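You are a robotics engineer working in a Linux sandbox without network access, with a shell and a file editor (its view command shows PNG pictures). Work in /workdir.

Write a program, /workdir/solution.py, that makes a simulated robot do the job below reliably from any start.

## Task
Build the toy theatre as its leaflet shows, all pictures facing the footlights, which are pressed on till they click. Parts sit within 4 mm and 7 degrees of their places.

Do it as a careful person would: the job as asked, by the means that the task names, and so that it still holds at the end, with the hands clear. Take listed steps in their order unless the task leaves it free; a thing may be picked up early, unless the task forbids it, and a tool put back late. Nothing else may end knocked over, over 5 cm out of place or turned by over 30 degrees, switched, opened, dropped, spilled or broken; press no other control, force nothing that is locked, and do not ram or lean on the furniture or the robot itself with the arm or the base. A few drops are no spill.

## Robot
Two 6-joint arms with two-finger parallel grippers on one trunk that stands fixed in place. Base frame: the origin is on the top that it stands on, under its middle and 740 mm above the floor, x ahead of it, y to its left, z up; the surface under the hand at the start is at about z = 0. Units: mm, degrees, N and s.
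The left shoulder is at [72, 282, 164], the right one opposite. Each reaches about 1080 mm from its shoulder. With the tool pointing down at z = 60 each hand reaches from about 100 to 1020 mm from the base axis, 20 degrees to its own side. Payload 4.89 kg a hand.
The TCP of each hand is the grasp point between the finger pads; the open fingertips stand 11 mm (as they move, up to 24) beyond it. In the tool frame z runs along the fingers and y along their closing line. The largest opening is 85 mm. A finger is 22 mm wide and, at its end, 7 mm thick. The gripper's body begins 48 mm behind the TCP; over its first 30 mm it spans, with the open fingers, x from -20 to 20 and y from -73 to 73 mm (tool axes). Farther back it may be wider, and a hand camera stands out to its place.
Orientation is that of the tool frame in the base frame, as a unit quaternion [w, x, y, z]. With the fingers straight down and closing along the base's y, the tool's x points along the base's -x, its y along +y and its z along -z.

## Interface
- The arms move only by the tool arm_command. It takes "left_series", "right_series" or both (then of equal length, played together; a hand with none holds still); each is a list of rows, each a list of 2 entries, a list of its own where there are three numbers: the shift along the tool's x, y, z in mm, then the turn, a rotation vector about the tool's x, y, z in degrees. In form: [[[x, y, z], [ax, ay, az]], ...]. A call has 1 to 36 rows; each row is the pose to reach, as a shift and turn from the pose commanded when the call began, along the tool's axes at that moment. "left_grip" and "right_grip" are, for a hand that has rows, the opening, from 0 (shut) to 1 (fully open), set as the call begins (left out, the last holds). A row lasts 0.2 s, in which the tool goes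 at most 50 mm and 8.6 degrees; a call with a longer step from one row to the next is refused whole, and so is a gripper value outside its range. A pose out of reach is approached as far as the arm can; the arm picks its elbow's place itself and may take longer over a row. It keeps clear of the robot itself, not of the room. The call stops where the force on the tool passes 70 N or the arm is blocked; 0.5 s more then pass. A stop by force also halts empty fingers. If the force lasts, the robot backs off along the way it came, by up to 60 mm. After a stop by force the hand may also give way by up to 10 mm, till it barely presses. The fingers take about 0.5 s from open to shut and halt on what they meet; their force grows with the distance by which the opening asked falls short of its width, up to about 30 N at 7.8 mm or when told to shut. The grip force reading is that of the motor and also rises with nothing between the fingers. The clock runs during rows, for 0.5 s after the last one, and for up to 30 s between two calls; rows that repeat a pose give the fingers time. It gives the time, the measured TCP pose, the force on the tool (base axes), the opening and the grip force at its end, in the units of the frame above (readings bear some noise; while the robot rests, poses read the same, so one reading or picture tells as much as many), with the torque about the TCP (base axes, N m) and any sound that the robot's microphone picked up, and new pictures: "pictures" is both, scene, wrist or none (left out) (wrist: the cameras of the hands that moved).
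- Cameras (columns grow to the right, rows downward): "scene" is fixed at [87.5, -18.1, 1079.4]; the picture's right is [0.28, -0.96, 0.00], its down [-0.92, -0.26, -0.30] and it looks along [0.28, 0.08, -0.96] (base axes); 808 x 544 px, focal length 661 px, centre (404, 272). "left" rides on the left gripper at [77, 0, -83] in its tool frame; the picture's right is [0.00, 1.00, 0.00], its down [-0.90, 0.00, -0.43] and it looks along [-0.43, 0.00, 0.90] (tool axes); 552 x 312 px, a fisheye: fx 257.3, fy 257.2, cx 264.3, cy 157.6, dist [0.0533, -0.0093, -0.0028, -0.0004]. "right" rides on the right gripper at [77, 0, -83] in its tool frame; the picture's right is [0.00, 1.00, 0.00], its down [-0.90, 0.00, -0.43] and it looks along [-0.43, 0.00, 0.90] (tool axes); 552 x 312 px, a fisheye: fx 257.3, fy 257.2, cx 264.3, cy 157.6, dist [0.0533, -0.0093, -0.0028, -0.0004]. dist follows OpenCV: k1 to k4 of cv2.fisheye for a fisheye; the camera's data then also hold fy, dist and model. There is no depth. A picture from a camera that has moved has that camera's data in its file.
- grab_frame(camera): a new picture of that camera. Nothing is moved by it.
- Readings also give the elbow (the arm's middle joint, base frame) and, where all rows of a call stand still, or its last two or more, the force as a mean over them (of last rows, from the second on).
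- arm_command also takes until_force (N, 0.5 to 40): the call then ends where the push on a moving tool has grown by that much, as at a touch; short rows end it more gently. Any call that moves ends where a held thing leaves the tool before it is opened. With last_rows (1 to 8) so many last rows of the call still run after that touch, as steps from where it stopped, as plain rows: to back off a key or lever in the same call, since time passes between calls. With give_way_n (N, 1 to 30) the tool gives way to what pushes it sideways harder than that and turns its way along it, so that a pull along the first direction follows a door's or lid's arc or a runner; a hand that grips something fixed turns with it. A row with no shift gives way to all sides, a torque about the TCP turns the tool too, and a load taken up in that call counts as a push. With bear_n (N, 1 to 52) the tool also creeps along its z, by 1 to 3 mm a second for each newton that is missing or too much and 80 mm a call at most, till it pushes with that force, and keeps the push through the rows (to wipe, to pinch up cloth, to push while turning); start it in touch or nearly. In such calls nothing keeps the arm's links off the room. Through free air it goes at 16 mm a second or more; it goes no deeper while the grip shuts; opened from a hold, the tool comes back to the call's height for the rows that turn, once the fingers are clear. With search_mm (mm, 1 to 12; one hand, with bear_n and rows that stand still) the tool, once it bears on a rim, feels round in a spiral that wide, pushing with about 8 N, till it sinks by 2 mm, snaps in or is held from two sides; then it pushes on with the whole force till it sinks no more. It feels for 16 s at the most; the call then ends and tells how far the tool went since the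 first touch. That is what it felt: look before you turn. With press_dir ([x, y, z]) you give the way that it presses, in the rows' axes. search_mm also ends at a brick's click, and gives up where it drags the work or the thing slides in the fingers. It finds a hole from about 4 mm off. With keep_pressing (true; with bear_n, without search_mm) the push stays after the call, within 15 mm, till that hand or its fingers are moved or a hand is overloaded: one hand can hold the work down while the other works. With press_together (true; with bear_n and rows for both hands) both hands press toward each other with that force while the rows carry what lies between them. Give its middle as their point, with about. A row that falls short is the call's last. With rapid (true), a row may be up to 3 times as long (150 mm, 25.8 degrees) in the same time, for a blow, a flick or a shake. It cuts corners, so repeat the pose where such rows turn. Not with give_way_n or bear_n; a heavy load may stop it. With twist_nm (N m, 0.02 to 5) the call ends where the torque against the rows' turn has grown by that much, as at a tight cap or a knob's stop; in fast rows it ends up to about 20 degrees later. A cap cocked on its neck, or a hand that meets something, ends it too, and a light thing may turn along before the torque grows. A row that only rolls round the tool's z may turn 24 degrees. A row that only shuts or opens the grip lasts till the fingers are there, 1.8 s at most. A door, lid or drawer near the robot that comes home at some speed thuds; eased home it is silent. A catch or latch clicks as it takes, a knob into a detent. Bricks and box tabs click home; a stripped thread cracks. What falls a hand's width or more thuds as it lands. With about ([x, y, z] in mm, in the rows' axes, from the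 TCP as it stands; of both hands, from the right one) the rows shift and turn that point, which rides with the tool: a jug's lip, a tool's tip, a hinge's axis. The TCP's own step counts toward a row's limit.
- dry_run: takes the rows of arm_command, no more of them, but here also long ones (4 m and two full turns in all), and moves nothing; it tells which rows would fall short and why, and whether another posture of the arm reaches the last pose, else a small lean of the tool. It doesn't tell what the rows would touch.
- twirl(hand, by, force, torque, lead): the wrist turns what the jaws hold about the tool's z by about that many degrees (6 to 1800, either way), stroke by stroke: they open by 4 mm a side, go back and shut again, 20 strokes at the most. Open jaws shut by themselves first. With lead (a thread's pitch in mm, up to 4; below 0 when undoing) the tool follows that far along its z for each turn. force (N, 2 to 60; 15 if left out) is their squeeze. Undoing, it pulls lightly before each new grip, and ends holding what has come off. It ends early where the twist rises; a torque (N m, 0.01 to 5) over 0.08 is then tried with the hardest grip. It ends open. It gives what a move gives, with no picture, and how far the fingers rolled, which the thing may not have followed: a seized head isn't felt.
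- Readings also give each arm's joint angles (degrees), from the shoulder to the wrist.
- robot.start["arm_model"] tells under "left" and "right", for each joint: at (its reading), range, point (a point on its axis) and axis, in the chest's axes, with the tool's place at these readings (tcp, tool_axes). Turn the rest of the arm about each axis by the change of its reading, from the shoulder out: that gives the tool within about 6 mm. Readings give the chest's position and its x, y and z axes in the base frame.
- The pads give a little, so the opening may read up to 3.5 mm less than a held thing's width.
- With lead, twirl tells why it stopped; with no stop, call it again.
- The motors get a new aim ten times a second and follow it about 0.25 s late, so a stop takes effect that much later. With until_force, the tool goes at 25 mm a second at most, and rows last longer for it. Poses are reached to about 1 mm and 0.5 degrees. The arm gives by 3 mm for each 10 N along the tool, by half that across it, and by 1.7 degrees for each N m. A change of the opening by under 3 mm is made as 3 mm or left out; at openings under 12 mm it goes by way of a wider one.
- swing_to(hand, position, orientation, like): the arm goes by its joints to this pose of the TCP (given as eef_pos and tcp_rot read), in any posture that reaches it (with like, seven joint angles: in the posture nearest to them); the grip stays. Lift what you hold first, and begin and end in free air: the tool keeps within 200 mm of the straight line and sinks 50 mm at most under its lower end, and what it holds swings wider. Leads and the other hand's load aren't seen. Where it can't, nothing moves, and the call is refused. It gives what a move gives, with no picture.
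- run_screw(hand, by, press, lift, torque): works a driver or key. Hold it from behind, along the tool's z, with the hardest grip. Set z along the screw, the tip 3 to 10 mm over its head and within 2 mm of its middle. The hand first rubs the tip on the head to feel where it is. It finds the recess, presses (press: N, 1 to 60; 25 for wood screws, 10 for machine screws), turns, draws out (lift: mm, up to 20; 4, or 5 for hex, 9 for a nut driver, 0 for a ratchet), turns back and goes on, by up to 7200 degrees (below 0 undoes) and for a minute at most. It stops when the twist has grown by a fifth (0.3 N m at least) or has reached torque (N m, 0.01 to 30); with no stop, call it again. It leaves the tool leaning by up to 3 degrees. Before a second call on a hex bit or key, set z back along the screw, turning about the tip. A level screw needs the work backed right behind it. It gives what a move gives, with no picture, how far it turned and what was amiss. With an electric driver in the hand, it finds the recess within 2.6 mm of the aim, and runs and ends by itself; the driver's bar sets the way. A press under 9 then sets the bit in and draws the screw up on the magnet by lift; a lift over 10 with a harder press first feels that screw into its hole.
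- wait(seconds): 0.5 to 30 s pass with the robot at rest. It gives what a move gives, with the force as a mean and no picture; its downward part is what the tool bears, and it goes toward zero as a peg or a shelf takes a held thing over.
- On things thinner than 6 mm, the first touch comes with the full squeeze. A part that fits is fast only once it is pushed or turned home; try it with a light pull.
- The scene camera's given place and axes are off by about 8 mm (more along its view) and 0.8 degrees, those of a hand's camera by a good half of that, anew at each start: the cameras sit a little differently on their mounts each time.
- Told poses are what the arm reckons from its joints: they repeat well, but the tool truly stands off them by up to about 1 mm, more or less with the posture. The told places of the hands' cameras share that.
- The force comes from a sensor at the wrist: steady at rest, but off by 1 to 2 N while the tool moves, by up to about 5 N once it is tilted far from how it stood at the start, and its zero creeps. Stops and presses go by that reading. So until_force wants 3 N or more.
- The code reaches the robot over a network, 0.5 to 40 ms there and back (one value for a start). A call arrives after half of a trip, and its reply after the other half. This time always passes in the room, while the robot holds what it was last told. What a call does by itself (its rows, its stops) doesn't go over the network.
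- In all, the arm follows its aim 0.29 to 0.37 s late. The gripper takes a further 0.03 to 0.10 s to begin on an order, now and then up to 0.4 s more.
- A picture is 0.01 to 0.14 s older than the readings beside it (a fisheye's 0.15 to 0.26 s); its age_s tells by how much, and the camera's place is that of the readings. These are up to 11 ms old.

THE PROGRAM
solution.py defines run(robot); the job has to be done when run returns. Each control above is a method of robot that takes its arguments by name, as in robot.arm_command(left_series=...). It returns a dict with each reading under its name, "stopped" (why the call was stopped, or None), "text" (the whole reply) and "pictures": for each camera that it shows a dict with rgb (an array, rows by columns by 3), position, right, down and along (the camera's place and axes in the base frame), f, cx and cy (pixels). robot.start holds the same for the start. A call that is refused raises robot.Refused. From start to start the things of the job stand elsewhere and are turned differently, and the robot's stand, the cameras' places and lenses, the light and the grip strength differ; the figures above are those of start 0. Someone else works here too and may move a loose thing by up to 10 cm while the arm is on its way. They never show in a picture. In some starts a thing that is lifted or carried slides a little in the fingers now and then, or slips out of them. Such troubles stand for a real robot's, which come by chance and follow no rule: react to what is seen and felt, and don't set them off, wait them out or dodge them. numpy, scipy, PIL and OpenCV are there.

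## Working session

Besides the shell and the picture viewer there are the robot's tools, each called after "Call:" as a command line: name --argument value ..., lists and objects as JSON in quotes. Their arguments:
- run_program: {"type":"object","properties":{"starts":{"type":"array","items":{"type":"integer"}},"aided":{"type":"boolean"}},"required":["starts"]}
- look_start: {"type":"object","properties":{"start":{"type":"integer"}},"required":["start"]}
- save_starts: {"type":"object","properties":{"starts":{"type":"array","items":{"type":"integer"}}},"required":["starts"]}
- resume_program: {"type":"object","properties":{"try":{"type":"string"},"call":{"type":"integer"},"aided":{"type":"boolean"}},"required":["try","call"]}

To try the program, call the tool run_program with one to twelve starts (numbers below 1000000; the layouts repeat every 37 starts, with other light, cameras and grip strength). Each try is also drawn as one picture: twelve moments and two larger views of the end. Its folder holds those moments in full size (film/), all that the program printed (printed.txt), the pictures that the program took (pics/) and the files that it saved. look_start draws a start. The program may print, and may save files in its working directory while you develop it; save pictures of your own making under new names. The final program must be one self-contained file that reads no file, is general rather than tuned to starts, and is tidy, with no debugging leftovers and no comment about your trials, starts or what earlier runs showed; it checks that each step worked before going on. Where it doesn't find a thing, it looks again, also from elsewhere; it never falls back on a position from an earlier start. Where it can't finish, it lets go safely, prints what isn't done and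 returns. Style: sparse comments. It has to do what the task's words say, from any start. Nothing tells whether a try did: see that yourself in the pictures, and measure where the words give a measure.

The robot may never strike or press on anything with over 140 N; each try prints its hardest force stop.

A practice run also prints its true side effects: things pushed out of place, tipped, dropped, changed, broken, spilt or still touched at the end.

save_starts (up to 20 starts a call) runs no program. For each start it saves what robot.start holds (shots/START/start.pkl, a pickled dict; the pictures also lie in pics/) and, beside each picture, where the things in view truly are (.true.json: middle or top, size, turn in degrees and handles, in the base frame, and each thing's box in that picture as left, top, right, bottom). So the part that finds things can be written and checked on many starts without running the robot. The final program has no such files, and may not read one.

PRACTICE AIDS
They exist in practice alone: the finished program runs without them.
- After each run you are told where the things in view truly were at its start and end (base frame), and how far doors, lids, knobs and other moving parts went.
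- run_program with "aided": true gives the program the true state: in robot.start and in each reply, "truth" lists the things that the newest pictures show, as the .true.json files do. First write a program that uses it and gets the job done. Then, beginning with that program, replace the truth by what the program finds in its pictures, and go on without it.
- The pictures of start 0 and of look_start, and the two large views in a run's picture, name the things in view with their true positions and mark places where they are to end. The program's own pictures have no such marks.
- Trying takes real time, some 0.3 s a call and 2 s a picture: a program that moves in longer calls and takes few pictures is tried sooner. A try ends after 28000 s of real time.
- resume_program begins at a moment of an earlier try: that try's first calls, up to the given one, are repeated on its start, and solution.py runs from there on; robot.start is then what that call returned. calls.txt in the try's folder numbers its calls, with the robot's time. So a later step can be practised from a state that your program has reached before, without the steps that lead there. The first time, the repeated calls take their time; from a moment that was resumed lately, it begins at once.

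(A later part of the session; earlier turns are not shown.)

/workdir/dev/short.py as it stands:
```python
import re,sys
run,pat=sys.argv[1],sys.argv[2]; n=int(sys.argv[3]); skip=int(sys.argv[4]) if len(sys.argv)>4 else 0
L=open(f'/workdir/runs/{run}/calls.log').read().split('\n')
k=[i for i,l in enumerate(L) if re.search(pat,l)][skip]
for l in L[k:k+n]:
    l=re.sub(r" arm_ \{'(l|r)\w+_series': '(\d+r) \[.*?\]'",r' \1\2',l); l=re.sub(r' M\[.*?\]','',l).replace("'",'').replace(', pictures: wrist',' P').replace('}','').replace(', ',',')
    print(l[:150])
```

```bash
cd /workdir; python dev/short.py 041_start5 "." 200 | cut -c1-170
```

```text
# SNAP whale at call 0 = 0
1 t167.8 l15r -> [419.9,380.3,298.6] w14.0 F[0.3,0.3,-0.5] 
2 t170.0 r7r P -> [328.5,-241.9,143.3] w0.0 F[-0.9,-1.1,-0.5] 
3 t172.4 r8r P -> [335.3,-259.7,143.1] w0.0 F[-0.6,-1.0,-0.3] 
# refit . figures => 0.84
# refit . figures => 0.74
# refine 2v T(353.6,-242.0,9.0|y-4.7 t0) => [T(354.0,-238.7,8.8|y-4.7 t0) 0.20]
# refine 2v T(353.7,-240.5,11.1|y-4.7 t6) => [T(353.6,-240.4,9.5|y-3.9 t5) 0.17]
# refine 2v T(353.5,-243.5,11.1|y-4.7 t6) => [T(353.3,-241.6,10.1|y-5.4 t5) 0.21]
# refine 2v T(353.8,-239.1,15.3|y-4.7 t12) => [T(355.7,-240.0,12.9|y-4.5 t12) 0.19]
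# refine 2v T(353.3,-244.9,15.3|y-4.7 t12) => [T(354.4,-243.9,14.5|y-5.0 t12) 0.17]
# refine 2v T(353.6,-242.0,18.0|y-4.7 t0) => [T(354.8,-242.1,15.7|y-4.6 t1) 0.19]
# refine 2v T(353.6,-242.0,23.0|y-4.7 t0) => [T(353.6,-241.8,22.9|y-5.0 t5) 0.26]
# refine 2v T(358.6,-242.4,23.0|y-4.7 t0) => [T(357.6,-241.4,22.1|y-4.7 t0) 0.13]
# refine 2v T(348.6,-241.6,23.0|y-4.7 t0) => [T(348.7,-242.1,22.9|y-4.3 t2) 0.17]
4 t174.8 r7r -> [400.4,-279.2,299.7] w0.0 F[-0.2,-1.1,0.0] 
5 t178.9 l16r P -> [232.5,-42.0,141.5] w14.0 F[0.8,0.5,0.4] 
6 t181.3 l8r P -> [239.9,-59.6,141.2] w14.0 F[0.2,0.1,0.2] 
# refit . stage => 0.99
# refit . stage => 0.97
# refine 2v T(258.3,-42.1,7.0|y0.0 t0) => [T(257.9,-42.4,6.3|y0.3 t0) 0.27]
# refine 2v T(258.3,-40.6,9.1|y0.0 t6) => [T(257.3,-41.5,7.4|y0.9 t4) 0.29]
# refine 2v T(258.3,-43.5,9.1|y0.0 t6) => [T(259.1,-43.7,9.9|y0.7 t5) 0.21]
# refine 2v T(258.3,-39.2,13.3|y0.0 t12) => [T(259.2,-40.9,11.1|y0.5 t10) 0.30]
# refine 2v T(258.3,-45.0,13.3|y0.0 t12) => [T(258.4,-44.5,12.9|y-0.4 t12) 0.25]
# refine 2v T(258.3,-42.1,16.0|y0.0 t0) => [T(258.4,-43.0,11.2|y0.5 t2) 0.34]
# refine 2v T(258.3,-42.1,21.0|y0.0 t0) => [T(257.5,-42.4,21.1|y-0.0 t3) 0.26]
# refine 2v T(263.3,-42.1,21.0|y0.0 t0) => [T(261.3,-43.5,20.2|y0.2 t4) 0.24]
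# refine 2v T(253.3,-42.1,21.0|y0.0 t0) => [T(251.8,-42.3,20.8|y-0.3 t2) 0.26]
# find_in_slot whale => False
# SNAP whale at call 6 = 12
7 t185.3 l15r P -> [212.4,288.8,221.9] w14.0 F[0.0,0.5,-0.1] 
8 t188.9 l14r P -> [246.4,323.1,222.3] w14.0 F[0.1,0.1,0.4] 
9 t194.0 l21r -> [247.3,264.3,221.1] w14.0 F[0.1,0.5,-0.1] 
10 t195.7 l5r P -> [246.5,255.5,222.2] w14.0 F[0.1,0.8,-0.1] 
11 t200.6 l20r P -> [222.7,313.0,222.0] w14.0 F[0.1,0.5,0.3] 
# fit_flat => 16v
12 t216.5 l21r -> [228.5,344.1,169.8] w14.0 F[0.1,0.2,0.0] 
13 t219.2 l10r P -> [227.1,354.1,118.7] w14.0 F[-0.4,0.4,0.3] 
14 t221.6 l8r P -> [220.1,336.5,118.8] w14.0 F[-0.2,0.8,0.0] 
15 t224.6 l11r P -> [203.0,278.9,138.0] w14.0 F[0.3,-0.3,0.7] 
# fit_flat => [[0.34 T(204.9,381.0,17.0|y-1.2 t73)] [0.26 T(205.1,381.2,16.1|y179.1 t70)]]
# inspect_flat whale T(203.9,380.4,14.8|y0.4 t70) => None
16 t228.7 l16r P -> [227.3,331.7,119.6] w14.0 F[-0.3,1.1,-0.2] 
17 t231.1 l8r P -> [220.3,313.6,119.4] w14.0 F[0.4,0.4,0.1] 
18 t233.6 l8r P -> [202.6,306.0,119.2] w14.0 F[-0.1,0.1,0.4] 
19 t236.6 l11r P -> [149.4,277.9,138.1] w14.0 F[0.4,-0.1,0.8] 
# fit_flat => [[0.37 T(204.7,357.9,19.5|y-0.0 t73)] [0.22 T(204.1,357.7,16.3|y-179.6 t73)]]
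# inspect_flat whale T(204.0,357.5,15.0|y0.3 t70) => None
20 t241.9 l22r P -> [227.3,343.3,122.8] w14.0 F[0.1,0.1,0.0] 
21 t244.4 l8r P -> [219.1,325.6,121.8] w14.0 F[0.0,0.2,0.8] 
22 t248.5 l16r P -> [149.0,289.1,141.4] w14.0 F[0.4,0.2,1.1] 
# fit_flat => [[0.31 T(205.8,318.1,18.3|y-177.6 t69)] [0.22 T(204.4,318.6,12.3|y-1.6 t59)]]
# inspect_flat whale T(204.7,319.3,13.5|y0.6 t59) => None
23 t251.3 l10r -> [420.7,379.9,300.3] w14.0 F[-0.3,-0.1,0.1] 
24 t253.1 r5r P -> [319.6,-242.4,221.7] w0.0 F[0.1,-0.3,0.7] 
25 t256.8 r14r P -> [353.5,-208.3,221.7] w0.0 F[-0.5,-0.6,0.1] 
26 t261.9 r21r -> [354.1,-268.1,221.6] w0.0 F[-0.2,-0.7,-0.2] 
27 t263.6 r5r P -> [353.8,-276.5,221.2] w0.0 F[-0.5,0.1,0.2] 
28 t268.5 r20r P -> [329.4,-217.6,221.9] w0.0 F[0.0,-0.6,0.6] 
# fit_flat => 16v
29 t281.5 r11r P -> [404.8,-126.2,102.2] w0.0 F[0.1,-0.4,0.4] 
30 t286.9 r22r -> [401.2,-171.3,149.3] w0.0 F[-0.5,-0.4,0.0] 
31 t288.8 r6r P -> [401.0,-176.6,101.8] w0.0 F[-0.4,-0.5,0.3] 
32 t294.3 r23r P -> [386.5,-132.3,102.3] w0.0 F[-0.9,-0.7,-0.3] 
# fit_flat => [[0.82 T(375.1,-152.3,7.8|y-92.2 t91)] [0.42 T(375.0,-152.5,8.0|y83.1 t92)]]
# right_way_round => .
# inspect_flat whale T(374.8,-152.5,8.3|y-94.0 t92) => T(375.1,-152.3,7.8|y-92.2 t91)
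# find_fallen whale [246.43 289.18   0.  ] => T(375.1,-152.3,8.2|y-92.2 t91)
33 t297.0 r9r -> [399.1,-280.1,300.2] w0.0 F[-0.4,-0.1,0.2] 
34 t306.5 r21r,right_grip: 0.7961412471308191 P -> [400.3,-140.1,54.6] w67.6 F[-0.3,0.1,0.2] 
# refine 1v T(375.1,-152.3,8.2|y-92.2 t91) => [T(375.1,-152.7,8.2|y-92.2 t91) 0.83]
35 t307.4 r1r -> [400.2,-140.2,54.5] w67.6 F[0.1,-0.1,0.3] 
# line_up right whale T(375.1,-152.3,8.2|y-92.2 t91) T(-19.0,2.1,24.7|y-90.0 t90) 67.67 => T(375.1,-152.7,8.2|y-92.2 t91)
36 t309.0 r3r,until_force: 8 -> [399.8,-144.5,33.7] w67.6 F[0.0,-0.3,0.0] 
37 t311.6 r9r,until_force: 3 -> [400.1,-146.6,22.8] w67.6 F[-0.2,0.4,0.5] stopped in row 9 (right hand): the force on the tool changed by as much as w
# > seize right whale None T(399.8,-146.0,25.4|y-56.9 t169)
38 t312.5 r1r,until_force: 8 -> [400.4,-145.8,25.3] w67.6 F[-0.2,0.0,0.1] 
39 t313.4 r1r -> [400.4,-145.9,25.3] w67.6 F[-0.2,0.0,-0.1] 
40 t315.1 r4r,right_grip: 0.0 -> [400.5,-144.6,31.7] w0.0 F[-3.9,2.3,17.0] 
41 t317.8 r4r,right_grip: 0.7952941176470587 -> [400.6,-144.4,32.4] w68.0 F[-0.2,-0.5,0.0] 
# PRINT whale: the fingers do not close on it
# > back_off
42 t320.3 r4r,until_force: 12 -> [399.6,-146.6,71.0] w68.0 F[-0.1,-0.3,0.0] 
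43 t325.6 r22r P -> [328.7,-241.8,142.0] w68.0 F[-1.1,-1.1,-0.1] 
44 t328.1 r8r P -> [336.2,-259.7,142.7] w68.0 F[-0.9,-0.4,-0.4] 
# refit . figures => 0.85
# refit . figures => 0.76
# refine 2v T(354.2,-242.3,9.0|y-4.8 t0) => [T(354.7,-238.6,8.1|y-4.9 t0) 0.19]
# refine 2v T(354.3,-240.8,11.1|y-4.8 t6) => [T(354.2,-240.6,8.7|y-4.1 t5) 0.17]
# refine 2v T(354.0,-243.8,11.1|y-4.8 t6) => [T(353.9,-241.7,9.6|y-5.5 t6) 0.20]
# refine 2v T(354.4,-239.4,15.3|y-4.8 t12) => [T(356.1,-240.1,13.0|y-4.6 t12) 0.17]
# refine 2v T(353.9,-245.2,15.3|y-4.8 t12) => [T(354.5,-244.3,14.7|y-4.8 t12) 0.14]
# refine 2v T(354.2,-242.3,18.0|y-4.8 t0) => [T(354.8,-242.0,16.9|y-5.0 t0) 0.15]
# refine 2v T(354.2,-242.3,23.0|y-4.8 t0) => [T(354.0,-242.2,22.7|y-5.1 t5) 0.23]
# refine 2v T(359.1,-242.7,23.0|y-4.8 t0) => [T(358.2,-241.7,21.4|y-4.8 t0) 0.10]
# refine 2v T(349.2,-241.9,23.0|y-4.8 t0) => [T(349.5,-242.0,21.9|y-4.4 t2) 0.17]
45 t330.5 r7r -> [400.2,-280.2,299.4] w68.0 F[-0.4,-0.1,-0.1] 
46 t334.6 l16r P -> [232.6,-42.2,142.1] w14.0 F[0.3,0.7,0.8] 
47 t337.0 l8r P -> [240.0,-59.5,141.0] w14.0 F[-0.3,0.3,0.7] 
# refit . stage => 0.99
# refit . stage => 0.95
# refine 2v T(258.3,-42.3,7.0|y0.0 t0) => [T(257.6,-43.3,7.0|y0.4 t0) 0.27]
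# refine 2v T(258.3,-40.8,9.1|y0.0 t6) => [T(257.6,-40.6,8.0|y0.3 t7) 0.24]
# refine 2v T(258.3,-43.8,9.1|y0.0 t6) => [T(257.0,-43.8,8.4|y-0.7 t5) 0.26]
# refine 2v T(258.3,-39.4,13.3|y0.0 t12) => [T(259.4,-40.5,10.9|y0.3 t11) 0.31]
# refine 2v T(258.3,-45.2,13.3|y0.0 t12) => [T(258.7,-44.2,12.0|y-0.5 t10) 0.26]
# refine 2v T(258.3,-42.3,16.0|y0.0 t0) => [T(258.5,-42.7,11.4|y0.2 t2) 0.35]
# refine 2v T(258.3,-42.3,21.0|y0.0 t0) => [T(257.1,-42.3,22.0|y-0.1 t3) 0.30]
# refine 2v T(263.3,-42.3,21.0|y0.0 t0) => [T(261.2,-41.7,20.4|y0.0 t4) 0.28]
# refine 2v T(253.3,-42.3,21.0|y0.0 t0) => [T(252.0,-42.3,20.8|y0.0 t3) 0.27]
# find_in_slot whale => False
# SNAP whale at call 47 = 82
48 t341.1 l15r -> [420.2,379.9,299.5] w14.0 F[-0.3,0.3,0.4] 
49 t343.1 r6r P -> [369.5,-151.3,221.1] w68.0 F[-0.2,-0.1,0.5] 
50 t346.7 r14r P -> [403.6,-117.1,221.5] w68.0 F[-0.4,-0.5,0.0] 
51 t351.8 r21r -> [403.7,-177.0,221.6] w68.0 F[0.0,-0.1,0.4] 
52 t353.5 r5r P -> [403.3,-184.9,221.3] w68.0 F[-0.2,-0.1,-0.2] 
53 t357.2 r14r P -> [436.8,-151.6,221.9] w68.0 F[-0.5,-0.9,-0.3] 
# fit_flat => 16v
54 t372.8 r21r -> [422.5,-133.5,177.9] w68.0 F[-0.5,-0.3,-0.2] 
55 t376.9 r17r P -> [409.0,-122.6,101.5] w68.0 F[0.0,-0.1,-0.2] 
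56 t382.2 r22r -> [407.7,-167.9,149.7] w68.0 F[0.1,-0.1,0.0] 
57 t384.1 r6r P -> [407.8,-172.2,101.7] w68.0 F[-0.5,-0.2,0.3] 
58 t389.7 r23r P -> [391.7,-129.0,101.9] w68.0 F[-0.6,-0.3,-0.1] 
# fit_flat => [[0.81 T(380.2,-147.2,7.3|y-92.0 t90)] [0.38 T(380.1,-147.2,7.5|y78.7 t92)]]
# right_way_round => .
# inspect_flat whale T(380.4,-147.0,7.2|y-92.0 t90) => T(380.2,-147.2,7.3|y-92.0 t90)
# find_fallen whale [ 403.08 -151.05    7.73] => T(380.2,-147.2,6.9|y-92.0 t90)
59 t392.4 r9r -> [399.9,-279.7,300.3] w68.0 F[-0.1,-0.3,-0.5] 
60 t399.7 r14r,right_grip: 0.796141247130819 P -> [405.8,-139.0,54.3] w68.0 F[-0.1,0.0,-0.1] 
# refine 1v T(380.2,-147.2,6.9|y-92.0 t90) => [T(380.1,-147.1,6.9|y-92.0 t90) 0.83]
61 t400.6 r1r -> [406.3,-138.1,54.3] w68.0 F[0.1,0.0,-0.4] 
# line_up right whale T(380.2,-147.2,6.9|y-92.0 t90) T(-19.0,0.1,25.9|y90.0 t90) 67.67 => T(380.1,-147.1,6.9|y-92.0 t90)
62 t402.1 r3r,until_force: 8 -> [405.9,-142.5,32.9] w68.0 F[0.0,0.0,-0.1] 
63 t404.7 r9r,until_force: 3 -> [406.6,-144.4,22.3] w68.0 F[-0.6,0.0,0.6] stopped in row 9 (right hand): the force on the tool changed by as much as w
# > seize right whale None T(406.1,-144.2,24.9|y119.1 t169)
64 t405.6 r1r,until_force: 8 -> [406.6,-144.4,25.0] w68.0 F[0.1,-0.3,-0.4] 
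65 t406.5 r1r -> [406.7,-144.3,25.1] w68.0 F[0.5,-0.3,-0.3] 
66 t409.4 r4r,right_grip: 0.0 -> [406.4,-143.5,28.0] w0.0 F[-1.3,-0.6,9.9] 
67 t412.1 r4r,right_grip: 0.8 -> [406.3,-143.4,28.3] w68.0 F[0.1,0.0,-0.2] 
# PRINT whale: the fingers do not close on it
# > back_off
68 t414.6 r3r,until_force: 12 -> [406.2,-144.5,70.2] w68.0 F[-0.4,0.1,-0.4] 
69 t418.3 r14r P -> [329.4,-242.9,142.3] w67.6 F[-1.0,-0.5,-0.5] 
70 t420.7 r8r P -> [336.5,-259.9,142.1] w68.0 F[-1.0,-0.2,-0.2] 
# refit . figures => 0.87
# refit . figures => 0.79
# refine 2v T(352.4,-244.0,9.0|y-4.6 t0) => [T(352.5,-240.5,8.8|y-4.6 t0) 0.19]
# refine 2v T(352.5,-242.5,11.1|y-4.6 t6) => [T(352.3,-242.8,9.2|y-3.7 t4) 0.17]
# refine 2v T(352.2,-245.4,11.1|y-4.6 t6) => [T(352.1,-242.7,9.5|y-5.5 t5) 0.19]
# refine 2v T(352.6,-241.1,15.3|y-4.6 t12) => [T(353.9,-242.3,13.9|y-4.3 t12) 0.17]
# refine 2v T(352.1,-246.9,15.3|y-4.6 t12) => [T(352.6,-246.0,15.7|y-4.8 t12) 0.15]
# refine 2v T(352.4,-244.0,18.0|y-4.6 t0) => [T(353.4,-244.7,14.7|y-4.1 t1) 0.19]
# refine 2v T(352.4,-244.0,23.0|y-4.6 t0) => [T(351.9,-244.2,23.6|y-5.0 t5) 0.21]
# refine 2v T(357.3,-244.4,23.0|y-4.6 t0) => [T(356.0,-243.6,22.6|y-4.6 t0) 0.10]
# refine 2v T(347.4,-243.6,23.0|y-4.6 t0) => [T(347.4,-244.2,23.2|y-4.3 t2) 0.17]
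71 t423.1 r7r -> [400.9,-280.5,300.0] w68.0 F[-0.6,-0.2,0.0] 
72 t427.2 l16r P -> [232.8,-42.2,140.6] w14.0 F[0.4,0.7,0.7] 
73 t429.6 l8r P -> [240.4,-59.7,140.2] w14.0 F[0.1,0.5,0.4] 
# refit . stage => 0.99
# refit . stage => 0.95
# refine 2v T(258.3,-42.0,7.0|y-0.0 t0) => [T(257.3,-42.0,7.8|y-0.1 t1) 0.31]
# refine 2v T(258.3,-40.5,9.1|y-0.0 t6) => [T(257.1,-41.8,8.0|y0.8 t5) 0.30]
# refine 2v T(258.3,-43.5,9.1|y-0.0 t6) => [T(256.5,-43.9,9.3|y-0.9 t5) 0.31]
# refine 2v T(258.3,-39.1,13.3|y-0.0 t12) => [T(259.2,-40.7,11.1|y0.7 t10) 0.32]
# refine 2v T(258.3,-44.9,13.3|y-0.0 t12) => [T(257.8,-44.5,13.3|y-0.9 t10) 0.29]
# refine 2v T(258.3,-42.0,16.0|y-0.0 t0) => [T(258.2,-43.0,12.6|y0.1 t2) 0.34]
# refine 2v T(258.3,-42.0,21.0|y-0.0 t0) => [T(256.8,-42.5,23.0|y-0.2 t0) 0.29]
# refine 2v T(263.3,-42.0,21.0|y-0.0 t0) => [T(261.0,-44.6,21.3|y0.0 t4) 0.31]
# refine 2v T(253.3,-42.0,21.0|y-0.0 t0) => [T(252.3,-42.5,21.7|y-0.5 t0) 0.27]
# find_in_slot whale => False
# SNAP whale at call 73 = 123
74 t433.6 l15r -> [420.6,379.7,299.8] w14.0 F[0.2,-0.1,0.7] 
75 t435.6 r6r P -> [374.1,-147.7,221.8] w68.0 F[0.1,0.0,0.1] 
76 t439.2 r14r P -> [407.8,-114.3,221.5] w68.0 F[-0.2,0.0,-0.5] 
77 t444.3 r21r -> [408.5,-173.5,220.9] w68.0 F[-0.3,0.3,-0.3] 
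78 t446.0 r5r P -> [408.1,-181.7,221.3] w68.0 F[0.2,0.3,0.1] 
79 t449.6 r14r P -> [442.0,-148.3,221.2] w68.0 F[-0.5,-0.6,-0.7] 
# fit_flat => 16v
80 t463.7 r21r -> [450.8,-132.4,159.6] w67.6 F[-0.3,0.4,0.0] 
81 t468.8 r22r P -> [449.8,-120.3,96.7] w67.6 F[-0.2,0.7,0.5] 
82 t471.2 r8r P -> [432.2,-113.2,97.1] w68.0 F[0.1,0.8,-0.3] 
83 t476.5 r22r -> [433.6,-158.5,148.8] w68.0 F[-0.4,0.7,0.3] 
84 t478.4 r6r P -> [433.3,-163.3,96.8] w67.6 F[-0.8,0.0,0.3] 
# fit_flat => [[0.80 T(405.0,-140.6,1.7|y-113.5 t90)] [0.35 T(405.1,-140.8,1.5|y159.2 t88)]]
# right_way_round => .
# inspect_flat whale T(405.0,-140.6,2.6|y-133.5 t91) => T(405.0,-140.6,1.7|y-113.5 t90)
# find_fallen whale [ 408.22 -147.85    6.87] => T(405.0,-140.6,1.8|y-113.5 t90)
85 t483.0 r14r,right_grip: 0.0 -> [436.8,-136.4,53.7] w0.0 F[-0.3,0.2,0.2] 
86 t486.6 r16r,until_force: 3 -> [437.4,-135.9,27.2] w0.0 F[-0.1,0.4,0.3] stopped in row 16 (right hand): the force on the tool changed by as much as 
87 t488.1 r4r,bear_n: 4 -> [446.7,-119.1,27.0] w0.0 F[-1.3,-0.7,3.5] 
88 t489.6 r4r -> [446.5,-119.1,75.4] w0.0 F[-0.4,0.4,-0.5] 
# PRINT whale: it had to be slid into the open
# > back_off
89 t492.1 r3r,until_force: 12 -> [446.3,-119.4,120.9] w0.0 F[-0.8,0.4,-0.2] 
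90 t494.7 r9r P -> [327.2,-244.0,143.0] w0.0 F[-0.9,-0.3,0.0] 
91 t497.1 r8r P -> [334.4,-261.4,143.6] w0.0 F[-1.3,0.0,0.0] 
# refit . figures => 0.86
# refit . figures => 0.73
```

View /workdir/runs/041_start5/film.png

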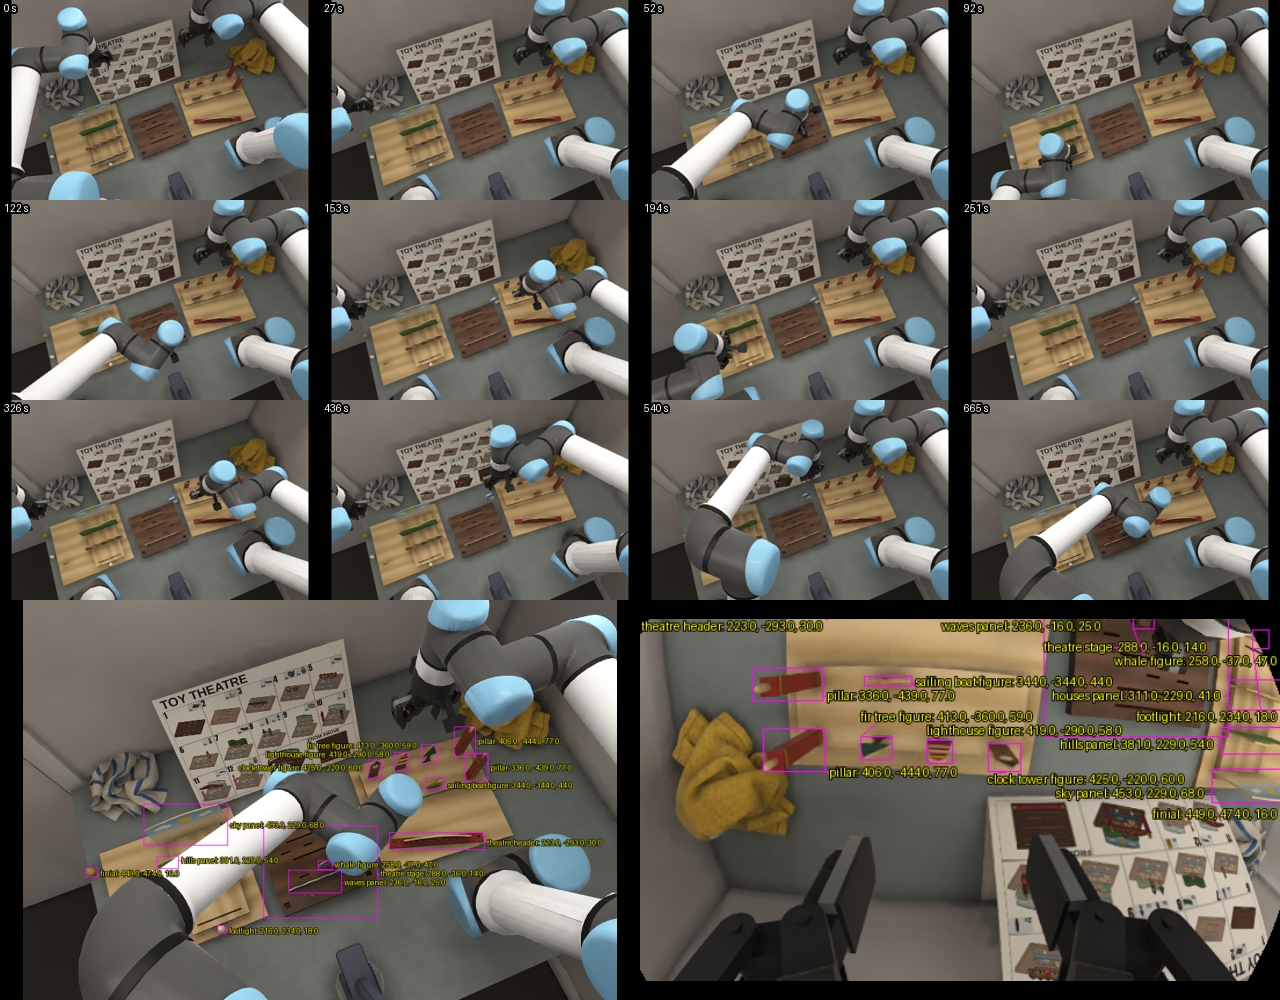

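```bash
cd /workdir; python dev/short.py 041_start5 "." 400 200 | grep -v "refine 2v\|refit" | cut -c1-170; ls runs/041_start5/pics | head -80 | tr '\n' ' '
```

```text
92 t499.5 r7r -> [399.8,-280.0,299.7] w0.0 F[-0.5,0.0,-0.1] 
93 t503.5 l16r P -> [233.9,-42.5,140.4] w14.0 F[0.5,0.3,0.6] 
94 t505.9 l8r P -> [241.5,-60.2,140.2] w14.0 F[0.1,0.7,0.6] 
# find_in_slot whale => False
# SNAP whale at call 94 = 158
95 t508.9 l10r P -> [413.6,-119.1,221.7] w14.0 F[-0.6,-0.8,0.0] 
96 t512.5 l14r P -> [447.3,-85.1,221.7] w14.0 F[-0.6,-0.2,0.4] 
97 t516.1 l14r P -> [481.1,-119.0,221.8] w14.0 F[0.2,0.5,0.0] 
98 t521.0 l20r P -> [422.6,-94.9,221.6] w14.0 F[0.6,0.3,0.0] 
# fit_flat => 16v
99 t532.5 l7r P -> [436.5,-99.1,97.2] w14.0 F[0.2,0.4,0.9] 
100 t535.0 l8r P -> [420.6,-110.7,96.3] w14.0 F[0.1,0.5,0.2] 
101 t540.3 l22r -> [458.6,-135.0,149.0] w14.0 F[-0.1,0.3,0.6] 
102 t542.2 l6r P -> [462.7,-137.6,96.8] w14.0 F[0.7,0.4,0.2] 
# fit_flat => [[0.82 T(413.5,-126.5,1.9|y-106.9 t90)] [0.41 T(413.5,-126.5,1.9|y63.6 t90)]]
# right_way_round => .
# inspect_flat whale T(413.5,-126.4,1.9|y-77.4 t90) => T(413.5,-126.5,1.9|y-106.9 t90)
# find_fallen whale [ 446.86 -118.85    1.7 ] => T(413.5,-126.5,1.9|y-106.9 t90)
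103 t547.8 l23r -> [485.9,291.4,297.2] w14.0 F[0.6,0.3,-0.1] 
104 t549.9 l7r -> [419.8,380.6,299.3] w14.0 F[0.3,0.0,0.7] 
105 t556.6 r21r,right_grip: 0.6868476588421724 -> [444.2,-127.2,157.9] w58.4 F[-0.8,0.2,0.6] 
106 t558.5 r6r,right_grip: 0.6868476588421724 P -> [442.4,-119.6,49.8] w58.4 F[-0.2,0.3,0.4] 
# refine 1v T(413.5,-126.5,1.9|y-106.9 t90) => [T(413.4,-126.4,1.9|y-106.9 t90) 0.87]
107 t559.4 r1r -> [442.4,-119.6,49.9] w58.4 F[-0.1,0.2,0.4] 
# line_up right whale T(413.5,-126.5,1.9|y-106.9 t90) T(-20.7,3.9,29.2|y-90.0 t90) 58.38 => T(413.4,-126.4,1.9|y-106.9 t90)
108 t560.9 r3r,until_force: 8 -> [442.3,-119.8,30.7] w58.4 F[-0.8,0.6,0.2] 
109 t563.6 r9r,until_force: 3 -> [442.6,-119.6,19.7] w58.4 F[-0.2,0.0,1.2] stopped in row 9 (right hand): the force on the tool changed by as much as 
# > seize right whale None T(442.2,-119.7,21.7|y-10.1 t179)
110 t564.5 r1r,until_force: 8 -> [442.7,-119.7,21.6] w58.4 F[-0.7,0.1,0.2] 
111 t565.4 r1r -> [442.7,-119.7,21.6] w58.4 F[-0.6,-0.1,0.4] 
112 t567.1 r4r,right_grip: 0.0 -> [442.7,-119.6,22.0] w46.0 F[-1.5,-0.8,3.0] 
113 t569.6 r9r -> [441.9,-119.8,74.9] w46.0 F[-0.4,-0.1,0.1] 
# > pass_on right
114 t574.8 r21r -> [295.4,-51.9,170.6] w46.0 F[-1.0,-0.7,1.0] 
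115 t578.1 r13r -> [194.6,-30.8,214.2] w46.0 F[0.2,-0.9,1.7] 
116 t581.7 l14r P -> [197.5,59.7,313.0] w14.0 F[0.0,0.7,-0.9] 
117 t584.3 l9r P -> [144.3,37.6,313.5] w14.0 F[0.5,0.7,-0.7] 
118 t588.1 l15r P -> [252.2,36.9,313.1] w14.0 F[-0.6,0.6,-0.7] 
119 t590.5 l8r P -> [274.1,-16.1,312.9] w14.0 F[0.1,0.2,-0.6] 
# fit_flat => [[0.75 T(212.2,-34.5,183.1|y88.7 t48)] [0.50 T(209.7,-35.7,183.2|y-83.4 t48)]]
# right_way_round => .
# inspect_flat whale T(210.2,-34.4,181.8|y90.2 t50) => T(212.2,-34.5,183.1|y88.7 t48)
120 t593.1 l9r,left_grip: 0.18823529411764706 P -> [201.7,42.4,262.2] w16.8 F[-0.5,0.9,-3.1] 
# refine 1v T(212.2,-34.5,183.1|y88.7 t48) => [T(211.8,-34.4,183.0|y88.7 t48) 0.64]
121 t594.0 l1r -> [201.7,42.4,262.2] w16.8 F[0.2,1.2,-2.8] 
# line_up left whale T(212.2,-34.5,183.1|y88.7 t48) T(-0.0,-9.8,60.7|y-90.0 t156) 16 => T(211.8,-34.4,183.0|y88.7 t48)
# > seize left whale None T(198.8,7.6,226.1|y-2.5 t136)
122 t596.9 l11r,until_force: 8 -> [199.1,7.5,225.8] w16.8 F[-0.1,1.3,-3.1] 
123 t597.8 l1r -> [199.1,7.5,225.9] w16.8 F[0.2,1.5,-2.9] 
124 t599.5 l4r,left_grip: 0.0 -> [199.2,7.8,225.7] w3.2 F[0.9,2.5,-2.9] 
125 t601.2 r4r,right_grip: 0.7058823529411765 -> [194.7,-31.1,214.5] w60.0 F[0.1,-1.2,1.4] 
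126 t602.9 r5r -> [194.5,-80.0,263.8] w60.0 F[0.2,-0.7,1.6] 
127 t606.3 r13r -> [400.3,-280.0,300.0] w60.0 F[-0.9,0.2,0.2] 
# > insert left whale
128 t611.7 l22r -> [263.6,-19.0,175.2] w2.8 F[-0.1,0.2,0.1] 
129 t616.2 l19r P -> [298.3,-52.0,141.5] w2.8 F[0.5,-0.2,0.1] 
130 t617.5 l3r -> [257.9,-52.2,141.7] w2.8 F[0.4,-1.0,-0.2] 
131 t619.8 l8r,until_force: 10 P -> [257.6,-52.4,115.5] w2.8 F[-0.1,-0.6,0.9] 
#    err [-0.6,0.4,48.1,0.2,0.0,0.0]
132 t620.8 l1r -> [261.7,-52.1,113.5] w2.8 F[-0.1,-0.6,0.6] 
133 t625.4 l20r,until_force: 16 -> [262.1,-54.0,80.6] w2.8 F[-0.7,-0.4,14.5] 
#    err [3.8,-1.3,13.2,0.3,0.1,0.0]
134 t626.3 l1r -> [261.4,-52.7,84.6] w2.8 F[0.0,-0.5,0.0] 
135 t627.2 l1r -> [258.3,-52.6,84.5] w2.8 F[0.0,-0.3,0.0] 
136 t628.6 l11r,until_force: 4 -> [258.1,-52.5,80.7] w2.8 F[0.1,-0.5,1.4] stopped in row 4 (left hand): the force on the tool changed by as much as wa
#    err [-0.1,0.1,13.1,0.2,-0.0,-0.0]
137 t632.9 l18r,press_dir: [0.409,-0.0,0.912],bear_n: 4 -> [258.0,-52.2,80.2] w2.8 F[0.9,-0.5,4.0] 
#    err [-0.2,0.2,12.6,0.1,0.0,-0.1]
138 t634.1 l9r,until_force: 5 -> [258.0,-52.5,79.6] w2.8 F[0.7,-0.1,0.3] stopped in row 3 (left hand): the force on the tool changed by as much as was
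#    err [-0.2,0.1,12.0,0.2,0.0,-0.1]
139 t638.4 l18r,press_dir: [0.41,-0.0,0.912],bear_n: 4 -> [258.1,-53.0,79.1] w2.8 F[0.1,-0.2,5.9] 
#    err [-0.1,-0.6,11.5,0.1,0.0,-0.1]
140 t639.6 l8r,until_force: 5 -> [258.6,-53.2,78.9] w2.8 F[-0.5,-1.4,1.5] stopped in row 4 (left hand): the force on the tool changed by as much as wa
#    err [0.5,-1.0,11.2,-0.2,-0.1,-0.1]
141 t643.9 l18r,press_dir: [0.409,-0.0,0.913],bear_n: 4 -> [258.1,-52.2,78.4] w2.8 F[0.5,-0.8,3.7] 
#    err [-0.1,0.2,10.8,0.1,0.0,-0.1]
142 t645.1 l8r,until_force: 5 -> [258.0,-52.4,78.0] w2.8 F[0.8,-1.2,0.8] stopped in row 3 (left hand): the force on the tool changed by as much as was
#    err [-0.2,0.0,10.4,0.1,0.0,-0.1]
143 t649.4 l18r,press_dir: [0.409,-0.0,0.912],bear_n: 4 -> [258.3,-52.9,77.8] w2.8 F[0.0,-0.6,3.2] 
#    err [0.1,-0.3,10.2,0.2,0.0,-0.1]
144 t650.5 l8r,until_force: 5 -> [258.4,-52.9,77.7] w2.8 F[0.2,-1.1,0.8] stopped in row 3 (left hand): the force on the tool changed by as much as was
#    err [0.2,-0.5,10.1,0.1,0.0,-0.1]
145 t651.9 l9r,until_force: 10 -> [258.5,-53.2,77.3] w2.8 F[-0.2,-0.9,0.0] stopped in row 4 (left hand): the force on the tool changed by as much as w
#    err [0.3,-0.8,9.7,0.1,0.0,-0.1]
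146 t653.3 l4r -> [257.5,-51.9,92.6] w2.8 F[0.5,-0.1,0.4] 
147 t654.8 l4r -> [257.8,-52.1,115.3] w2.8 F[0.5,-0.6,0.4] 
148 t656.1 l3r,until_force: 10 P -> [257.8,-52.0,115.1] w2.8 F[0.1,-0.2,0.5] 
#    err [-0.4,0.4,47.5,0.1,0.0,-0.1]
149 t657.0 l1r -> [254.9,-51.7,114.1] w2.8 F[1.1,-0.6,0.9] 
150 t661.7 l20r,until_force: 16 -> [255.1,-52.0,79.4] w2.8 F[0.0,0.3,8.8] 
#    err [-3.3,0.3,11.8,0.3,-0.1,-0.1]
151 t662.6 l1r -> [255.2,-52.2,83.0] w2.8 F[0.1,-0.3,0.3] 
152 t663.5 l1r -> [258.9,-51.3,83.1] w2.8 F[-0.1,-0.2,0.0] 
153 t665.2 l11r,until_force: 4 -> [258.4,-51.6,77.5] w2.8 F[-0.2,-0.7,1.6] stopped in row 6 (left hand): the force on the tool changed by as much as w
#    err [-0.0,0.6,11.1,0.2,0.0,-0.1]
# Traceback (most recent call last):
  File "<string>",line 82,in run
  File "/workdir/src/k_job.py",line 475,in run
    job.build()
    ~~~~~~~~~^^
  File "/workdir/src/k_job.py",line 50,in build
    self.do(step)
    ~~~~~~~^^^^^^
  File "<string>",line 69,in do_
  File "/workdir/src/k_job.py",line 76,in do
    return self.insert(hand,step)
           ~~~~~~~~~~~^^^^^^^^^^^^
  File "<string>",line 22,in ins
  File "<string>",line 22,in g
  File "/workdir/src/k_job.py",line 426,in insert
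    bear(WIGGLE,bear_n=4)
    ~~~~^^^^^^^^^^^^^^^^^^
  File "/workdir/src/k_job.py",line 401,in bear
    hand.play([shift(p) @ hand.aim for p in offsets],press_dir=(-hand.aim[2,:3]).round(3).tolist(),**options)
    ~~~~~~~~~^^^^^^^^^^^^^^^^^^^^^^^^^^^^^^^^^^^^^^^^^^^^^^^^^^^^^^^^^^^^^^^^^^^^^^^^^^^^^^^^^^^^^^^^^^^^^^^^^^^
  File "<string>",line 17,in play2
  File "<string>",line 50,in play_
  File "/workdir/src/b_arm.py",line 126,in play
    stopped = self.rig.call("arm_command",**{f"{self.name_series": rows,**options)["stopped"]
              ~~~~~~~~~~~~~^^^^^^^^^^^^^^^^^^^^^^^^^^^^^^^^^^^^^^^^^^^^^^^^^^^^^^^^^^^
  File "/workdir/src/b_arm.py",line 192,in call
    reply = getattr(self.robot,name)(**arguments)
  File "<string>",line 28,in call
RuntimeError: dev time cap


115_left.json 115_left.png 119_right.json 119_right.png 122_right.json 122_right.png 126_left.json 126_left.png 128_left.json 128_left.png 131_left.json 131_left.png 133_left.json 133_left.png 137_left.json 137_left.png 139_left.json 139_left.png 143_left.json 143_left.png 145_left.json 145_left.png 147_left.json 147_left.png 150_left.json 150_left.png 152_left.json 152_left.png 154_left.json 154_left.png 156_left.json 156_left.png 159_left.json 159_left.png 161_left.json 161_left.png 163_left.json 163_left.png 168_right.json 168_right.png 170_right.json 170_right.png 173_right.json 173_right.png 175_right.json 175_right.png 178_right.json 178_right.png 182_right.json 182_right.png 184_right.json 184_right.png 188_right.json 188_right.png 199_right.json 199_right.png 202_right.json 202_right.png 206_left.json 206_left.png 208_left.json 208_left.png 212_right.json 212_right.png 215_right.json 215_right.png 218_right.json 218_right.png 220_right.json 220_right.png 224_right.json 224_right.png 227_right.json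 227_right.png 229_right.json 229_right.png 234_right.json 234_right.png 245_right.json 245_right.png 
```

```bash
cd /workdir; cat dev/v1.py; cat src/d_kit.py | sed -n 1,113p; python dev/v1.py 041_start5 119 120 131 148
```

```text
exec(open('/workdir/dev/load.py').read())
run=sys.argv[1]; V=stored(run); ims=[]
for n in map(int,sys.argv[2:]):
    v=V[n]; items=[]
    ims.append(draw(v,items,1.6))
sheet(ims,2)


# ---------------------------------------------------------------- the kit
# Each thing's own axes: x to the back, y to the left, z up; pictures face -x. A part's origin is under its foot.

DECK, BOARD, BLOCK, TAB, SEAT = 20.0, 9.0, 23.0, 14.0, 7.0
STUDS = [(-80, 40), (-80, -40)]
SOCKETS = [(-78, 98), (-78, -98)]
STUD, PILLAR_TOP, PEG_TOP, BEAM = 7.0, 118.0, 136.0, 8.0


class Flat:
    """A panel or figure: its outline (y, z) above the tab, its slots, and the height at which the fingertips take it."""

    def __init__(self, name, rack, stored, slot, tab, grasp, outline):
        self.name, self.rack, self.stored, self.slot, self.tab, self.grasp = name, rack, stored, slot, tab, grasp
        self.outline = np.array(outline, float)
        lo, hi = self.outline.min(0), self.outline.max(0)
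        self.height = hi[1]
        self.boxes = [box((-1.5, lo[0], TAB), (1.5, hi[0], hi[1])), box((-1.5, -tab, 0), (1.5, tab, TAB))]
        self.middle = shift(0, 0, hi[1] / 2)
        self.face = np.array([(0, y, z) for y in range(-84, 85, 3) for z in range(0, 120, 3)
                              if cv2.pointPolygonTest(np.float32(outline), (y, z), True) > 2])
        self.rim = [(0, y, z) for y, z in [outline[0], (-tab, TAB), (-tab, 0), (tab, 0), (tab, TAB), *outline[1:]]]

    def rows(self, view, T):
        """Edges of the face that is turned to the camera."""
        x = math.copysign(1.5, apply(inv(T), view.T[:3, 3])[0])
        tab = [(self.tab, TAB), (self.tab, 0), (-self.tab, 0), (-self.tab, TAB)]
        return np.vstack([edges([(x, y, z) for y, z in self.outline], 2.0),
                          edges([(x, y, z) for y, z in tab], 2.0, closed=False)])

    def contour(self, view, T):
        """The like for a part that is in no slot."""
        return edges(self.rim + math.copysign(1.5, apply(inv(T), view.T[:3, 3])[0]) * X, 2.0)


def skyline(heights):
    return [(-84, TAB), (84, TAB)] + list(zip(np.linspace(84, -84, len(heights)), heights))


FLATS = {part.name: part for part in [
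    Flat("waves", "panels", (-105, -60), (-52, 0), 50, 16.5, skyline([30, 36] * 5 + [30])),
    Flat("houses", "panels", (-35, -60), (14, 0), 50, 22, skyline([50, 62, 50, 64, 50, 62, 50, 64, 50, 62, 50])),
    Flat("hills", "panels", (35, -60), (58, 0), 50, 42, skyline([78, 86, 88, 80, 74, 76, 86, 90, 84])),
    Flat("sky", "panels", (105, -60), (80, 0), 50, 78, skyline([106, 111.3, 115, 117.3, 118, 117.3, 115, 111.3, 106])),
    Flat("whale", "figures", (25, 80), (-30, -26), 11, 18,
         [(-16, 14), (22, 14), (27, 30), (24, 44), (14, 50), (0, 48), (-12, 42), (-13, 54), (-26, 56)]),
    Flat("boat", "figures", (25, -20), (-30, 40), 11, 25, [(-14, 14), (14, 14), (25, 38), (0, 70), (-25, 38)]),
    Flat("lighthouse", "figures", (95, 40), (-8, -64), 11, 54, [(-15, 14), (15, 14), (8, 88), (0, 98), (-8, 88)]),
    Flat("clock tower", "figures", (95, 110), (36, 5), 11, 62, [(-12, 14), (12, 14), (12, 84), (0, 102), (-12, 84)]),
    Flat("fir tree", "figures", (95, -30), (36, 60), 11, 58,
         [(-12, 14), (12, 14), (4, 26), (4, 49), (18, 49), (0, 100), (-18, 49), (-4, 49), (-4, 26)])]}


def rings(profile, count=28):
    a = np.linspace(0, 2 * np.pi, count, endpoint=False)
    return np.array([(r * c, r * s, z) for r, z in profile for c, s in zip(np.cos(a), np.sin(a))])


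def corners(lo, hi):
    return np.array(list(itertools.product(*zip(lo, hi))), float)


class Solid:
    """A part made of convex pieces, known by its outline and its marks; the pads bear on it at the heights `waist`."""

    def __init__(self, name, pieces, waist=(), marks=()):
        self.name, self.pieces, self.waist, self.marks = name, pieces, waist, list(marks)
        self.boxes = [box(piece.min(0), piece.max(0)) for piece in pieces]
        self.points = np.vstack(pieces)
        self.height = self.points[:, 2].max()

    def hulls(self, view, T):
        shown = [view.project(apply(T, piece)).astype(np.float32) for piece in self.pieces]
        order = [cv2.convexHull(uv, returnPoints=False).ravel() for uv in shown]
        return [(piece[k], uv[k]) for piece, uv, k in zip(self.pieces, shown, order)]

    def rows(self, view, T):
        hulls, out = self.hulls(view, T), list(self.marks)
        for i, (P, _) in enumerate(hulls):
            rows = edges(P, 1.5, margin=0.1)
            for j, (_, other) in enumerate(hulls):
                if j != i and len(rows):
                    rows = rows[[cv2.pointPolygonTest(other, (float(u), float(v)), True) < -0.7
                                 for u, v in view.project(apply(T, rows[:, :3]))]]
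            out.append(rows.reshape(-1, 7))
        return np.vstack(out)


FOOTLIGHT = Solid("footlight", [rings([(8, 0), (8, 9), (6.9, 13.6), (3.7, 17)])], (2.5, 4.5, 6.5, 8.5))
FINIAL = Solid("finial", [rings([(7.9, 0), (7.9, 12), (5.8, 15)]), rings([(5.8, 15), (8.4, 21.3), (6.5, 26), (1, 31)])], (6, 10, 21, 21))
KNOBS = (FOOTLIGHT, FINIAL)
PILLAR = Solid("pillar", [corners((-6, -6, 0), (6, 6, TAB)), corners((-8.7, -8.7, TAB), (8.7, 8.7, PILLAR_TOP)),
                          rings([(3.8, PILLAR_TOP), (3.8, PEG_TOP - 3), (2.5, PEG_TOP)], 16)])
PILLAR_MIDDLE = shift(0, 0, (TAB + PILLAR_TOP) / 2)
STORED = {**{name: (part, part.rack, part.stored) for name, part in FLATS.items()},
          "pillar 1": (PILLAR, "figures", (25, -115)), "pillar 2": (PILLAR, "figures", (95, -115))}
CREST = [(78.5, BEAM), (78.5, 21), (41, 35), (0, 42), (-41, 35), (-78.5, 21), (-78.5, BEAM)]
HEADER = Solid("header", [corners((-11, -110, 0), (11, 110, BEAM)),
                          np.array([(x, y, z) for x in (-2, 2) for y, z in CREST], float)],
               marks=[edges(rings([(4.5, BEAM)], 16) + y * Y, 1.5, margin=0.1) for _, y in SOCKETS])
PARTS = {**{name: part for name, (part, _, _) in STORED.items()}, "header": HEADER}

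HOLES = ([(*part.slot, 1.8, part.tab + 0.5) for part in FLATS.values()] + [(*p, 6.3, 6.3) for p in SOCKETS])
STAGE_ROWS = np.vstack([edges(rectangle(*hole, DECK), 3.0, sign=-1) for hole in HOLES]
                       + [edges(rectangle(0, 0, 98, 112, DECK), 4.0)])
STAGE_BOXES = [box((-98, -112, 0), (98, 112, DECK))] + [box((x - 3, y - 3, DECK), (x + 3, y + 3, DECK + 8)) for x, y in STUDS]
RACK_HOLES = {name: edges(rectangle(*place, *((6.3, 6.3) if part is PILLAR else (1.8, part.tab + 0.5)), BLOCK), 2.0, sign=-1)
              for name, (part, _, place) in STORED.items()}
BLOCKS = {"panels": (0, -60, 119, 64), "figures": (60, 0, 49, 137)}
RACK_BOXES = {name: [box((-140, -160, 0), (140, 160, BOARD)), box((x - dx, y - dy, BOARD), (x + dx, y + dy, BLOCK))]
              for name, (x, y, dx, dy) in BLOCKS.items()}
```

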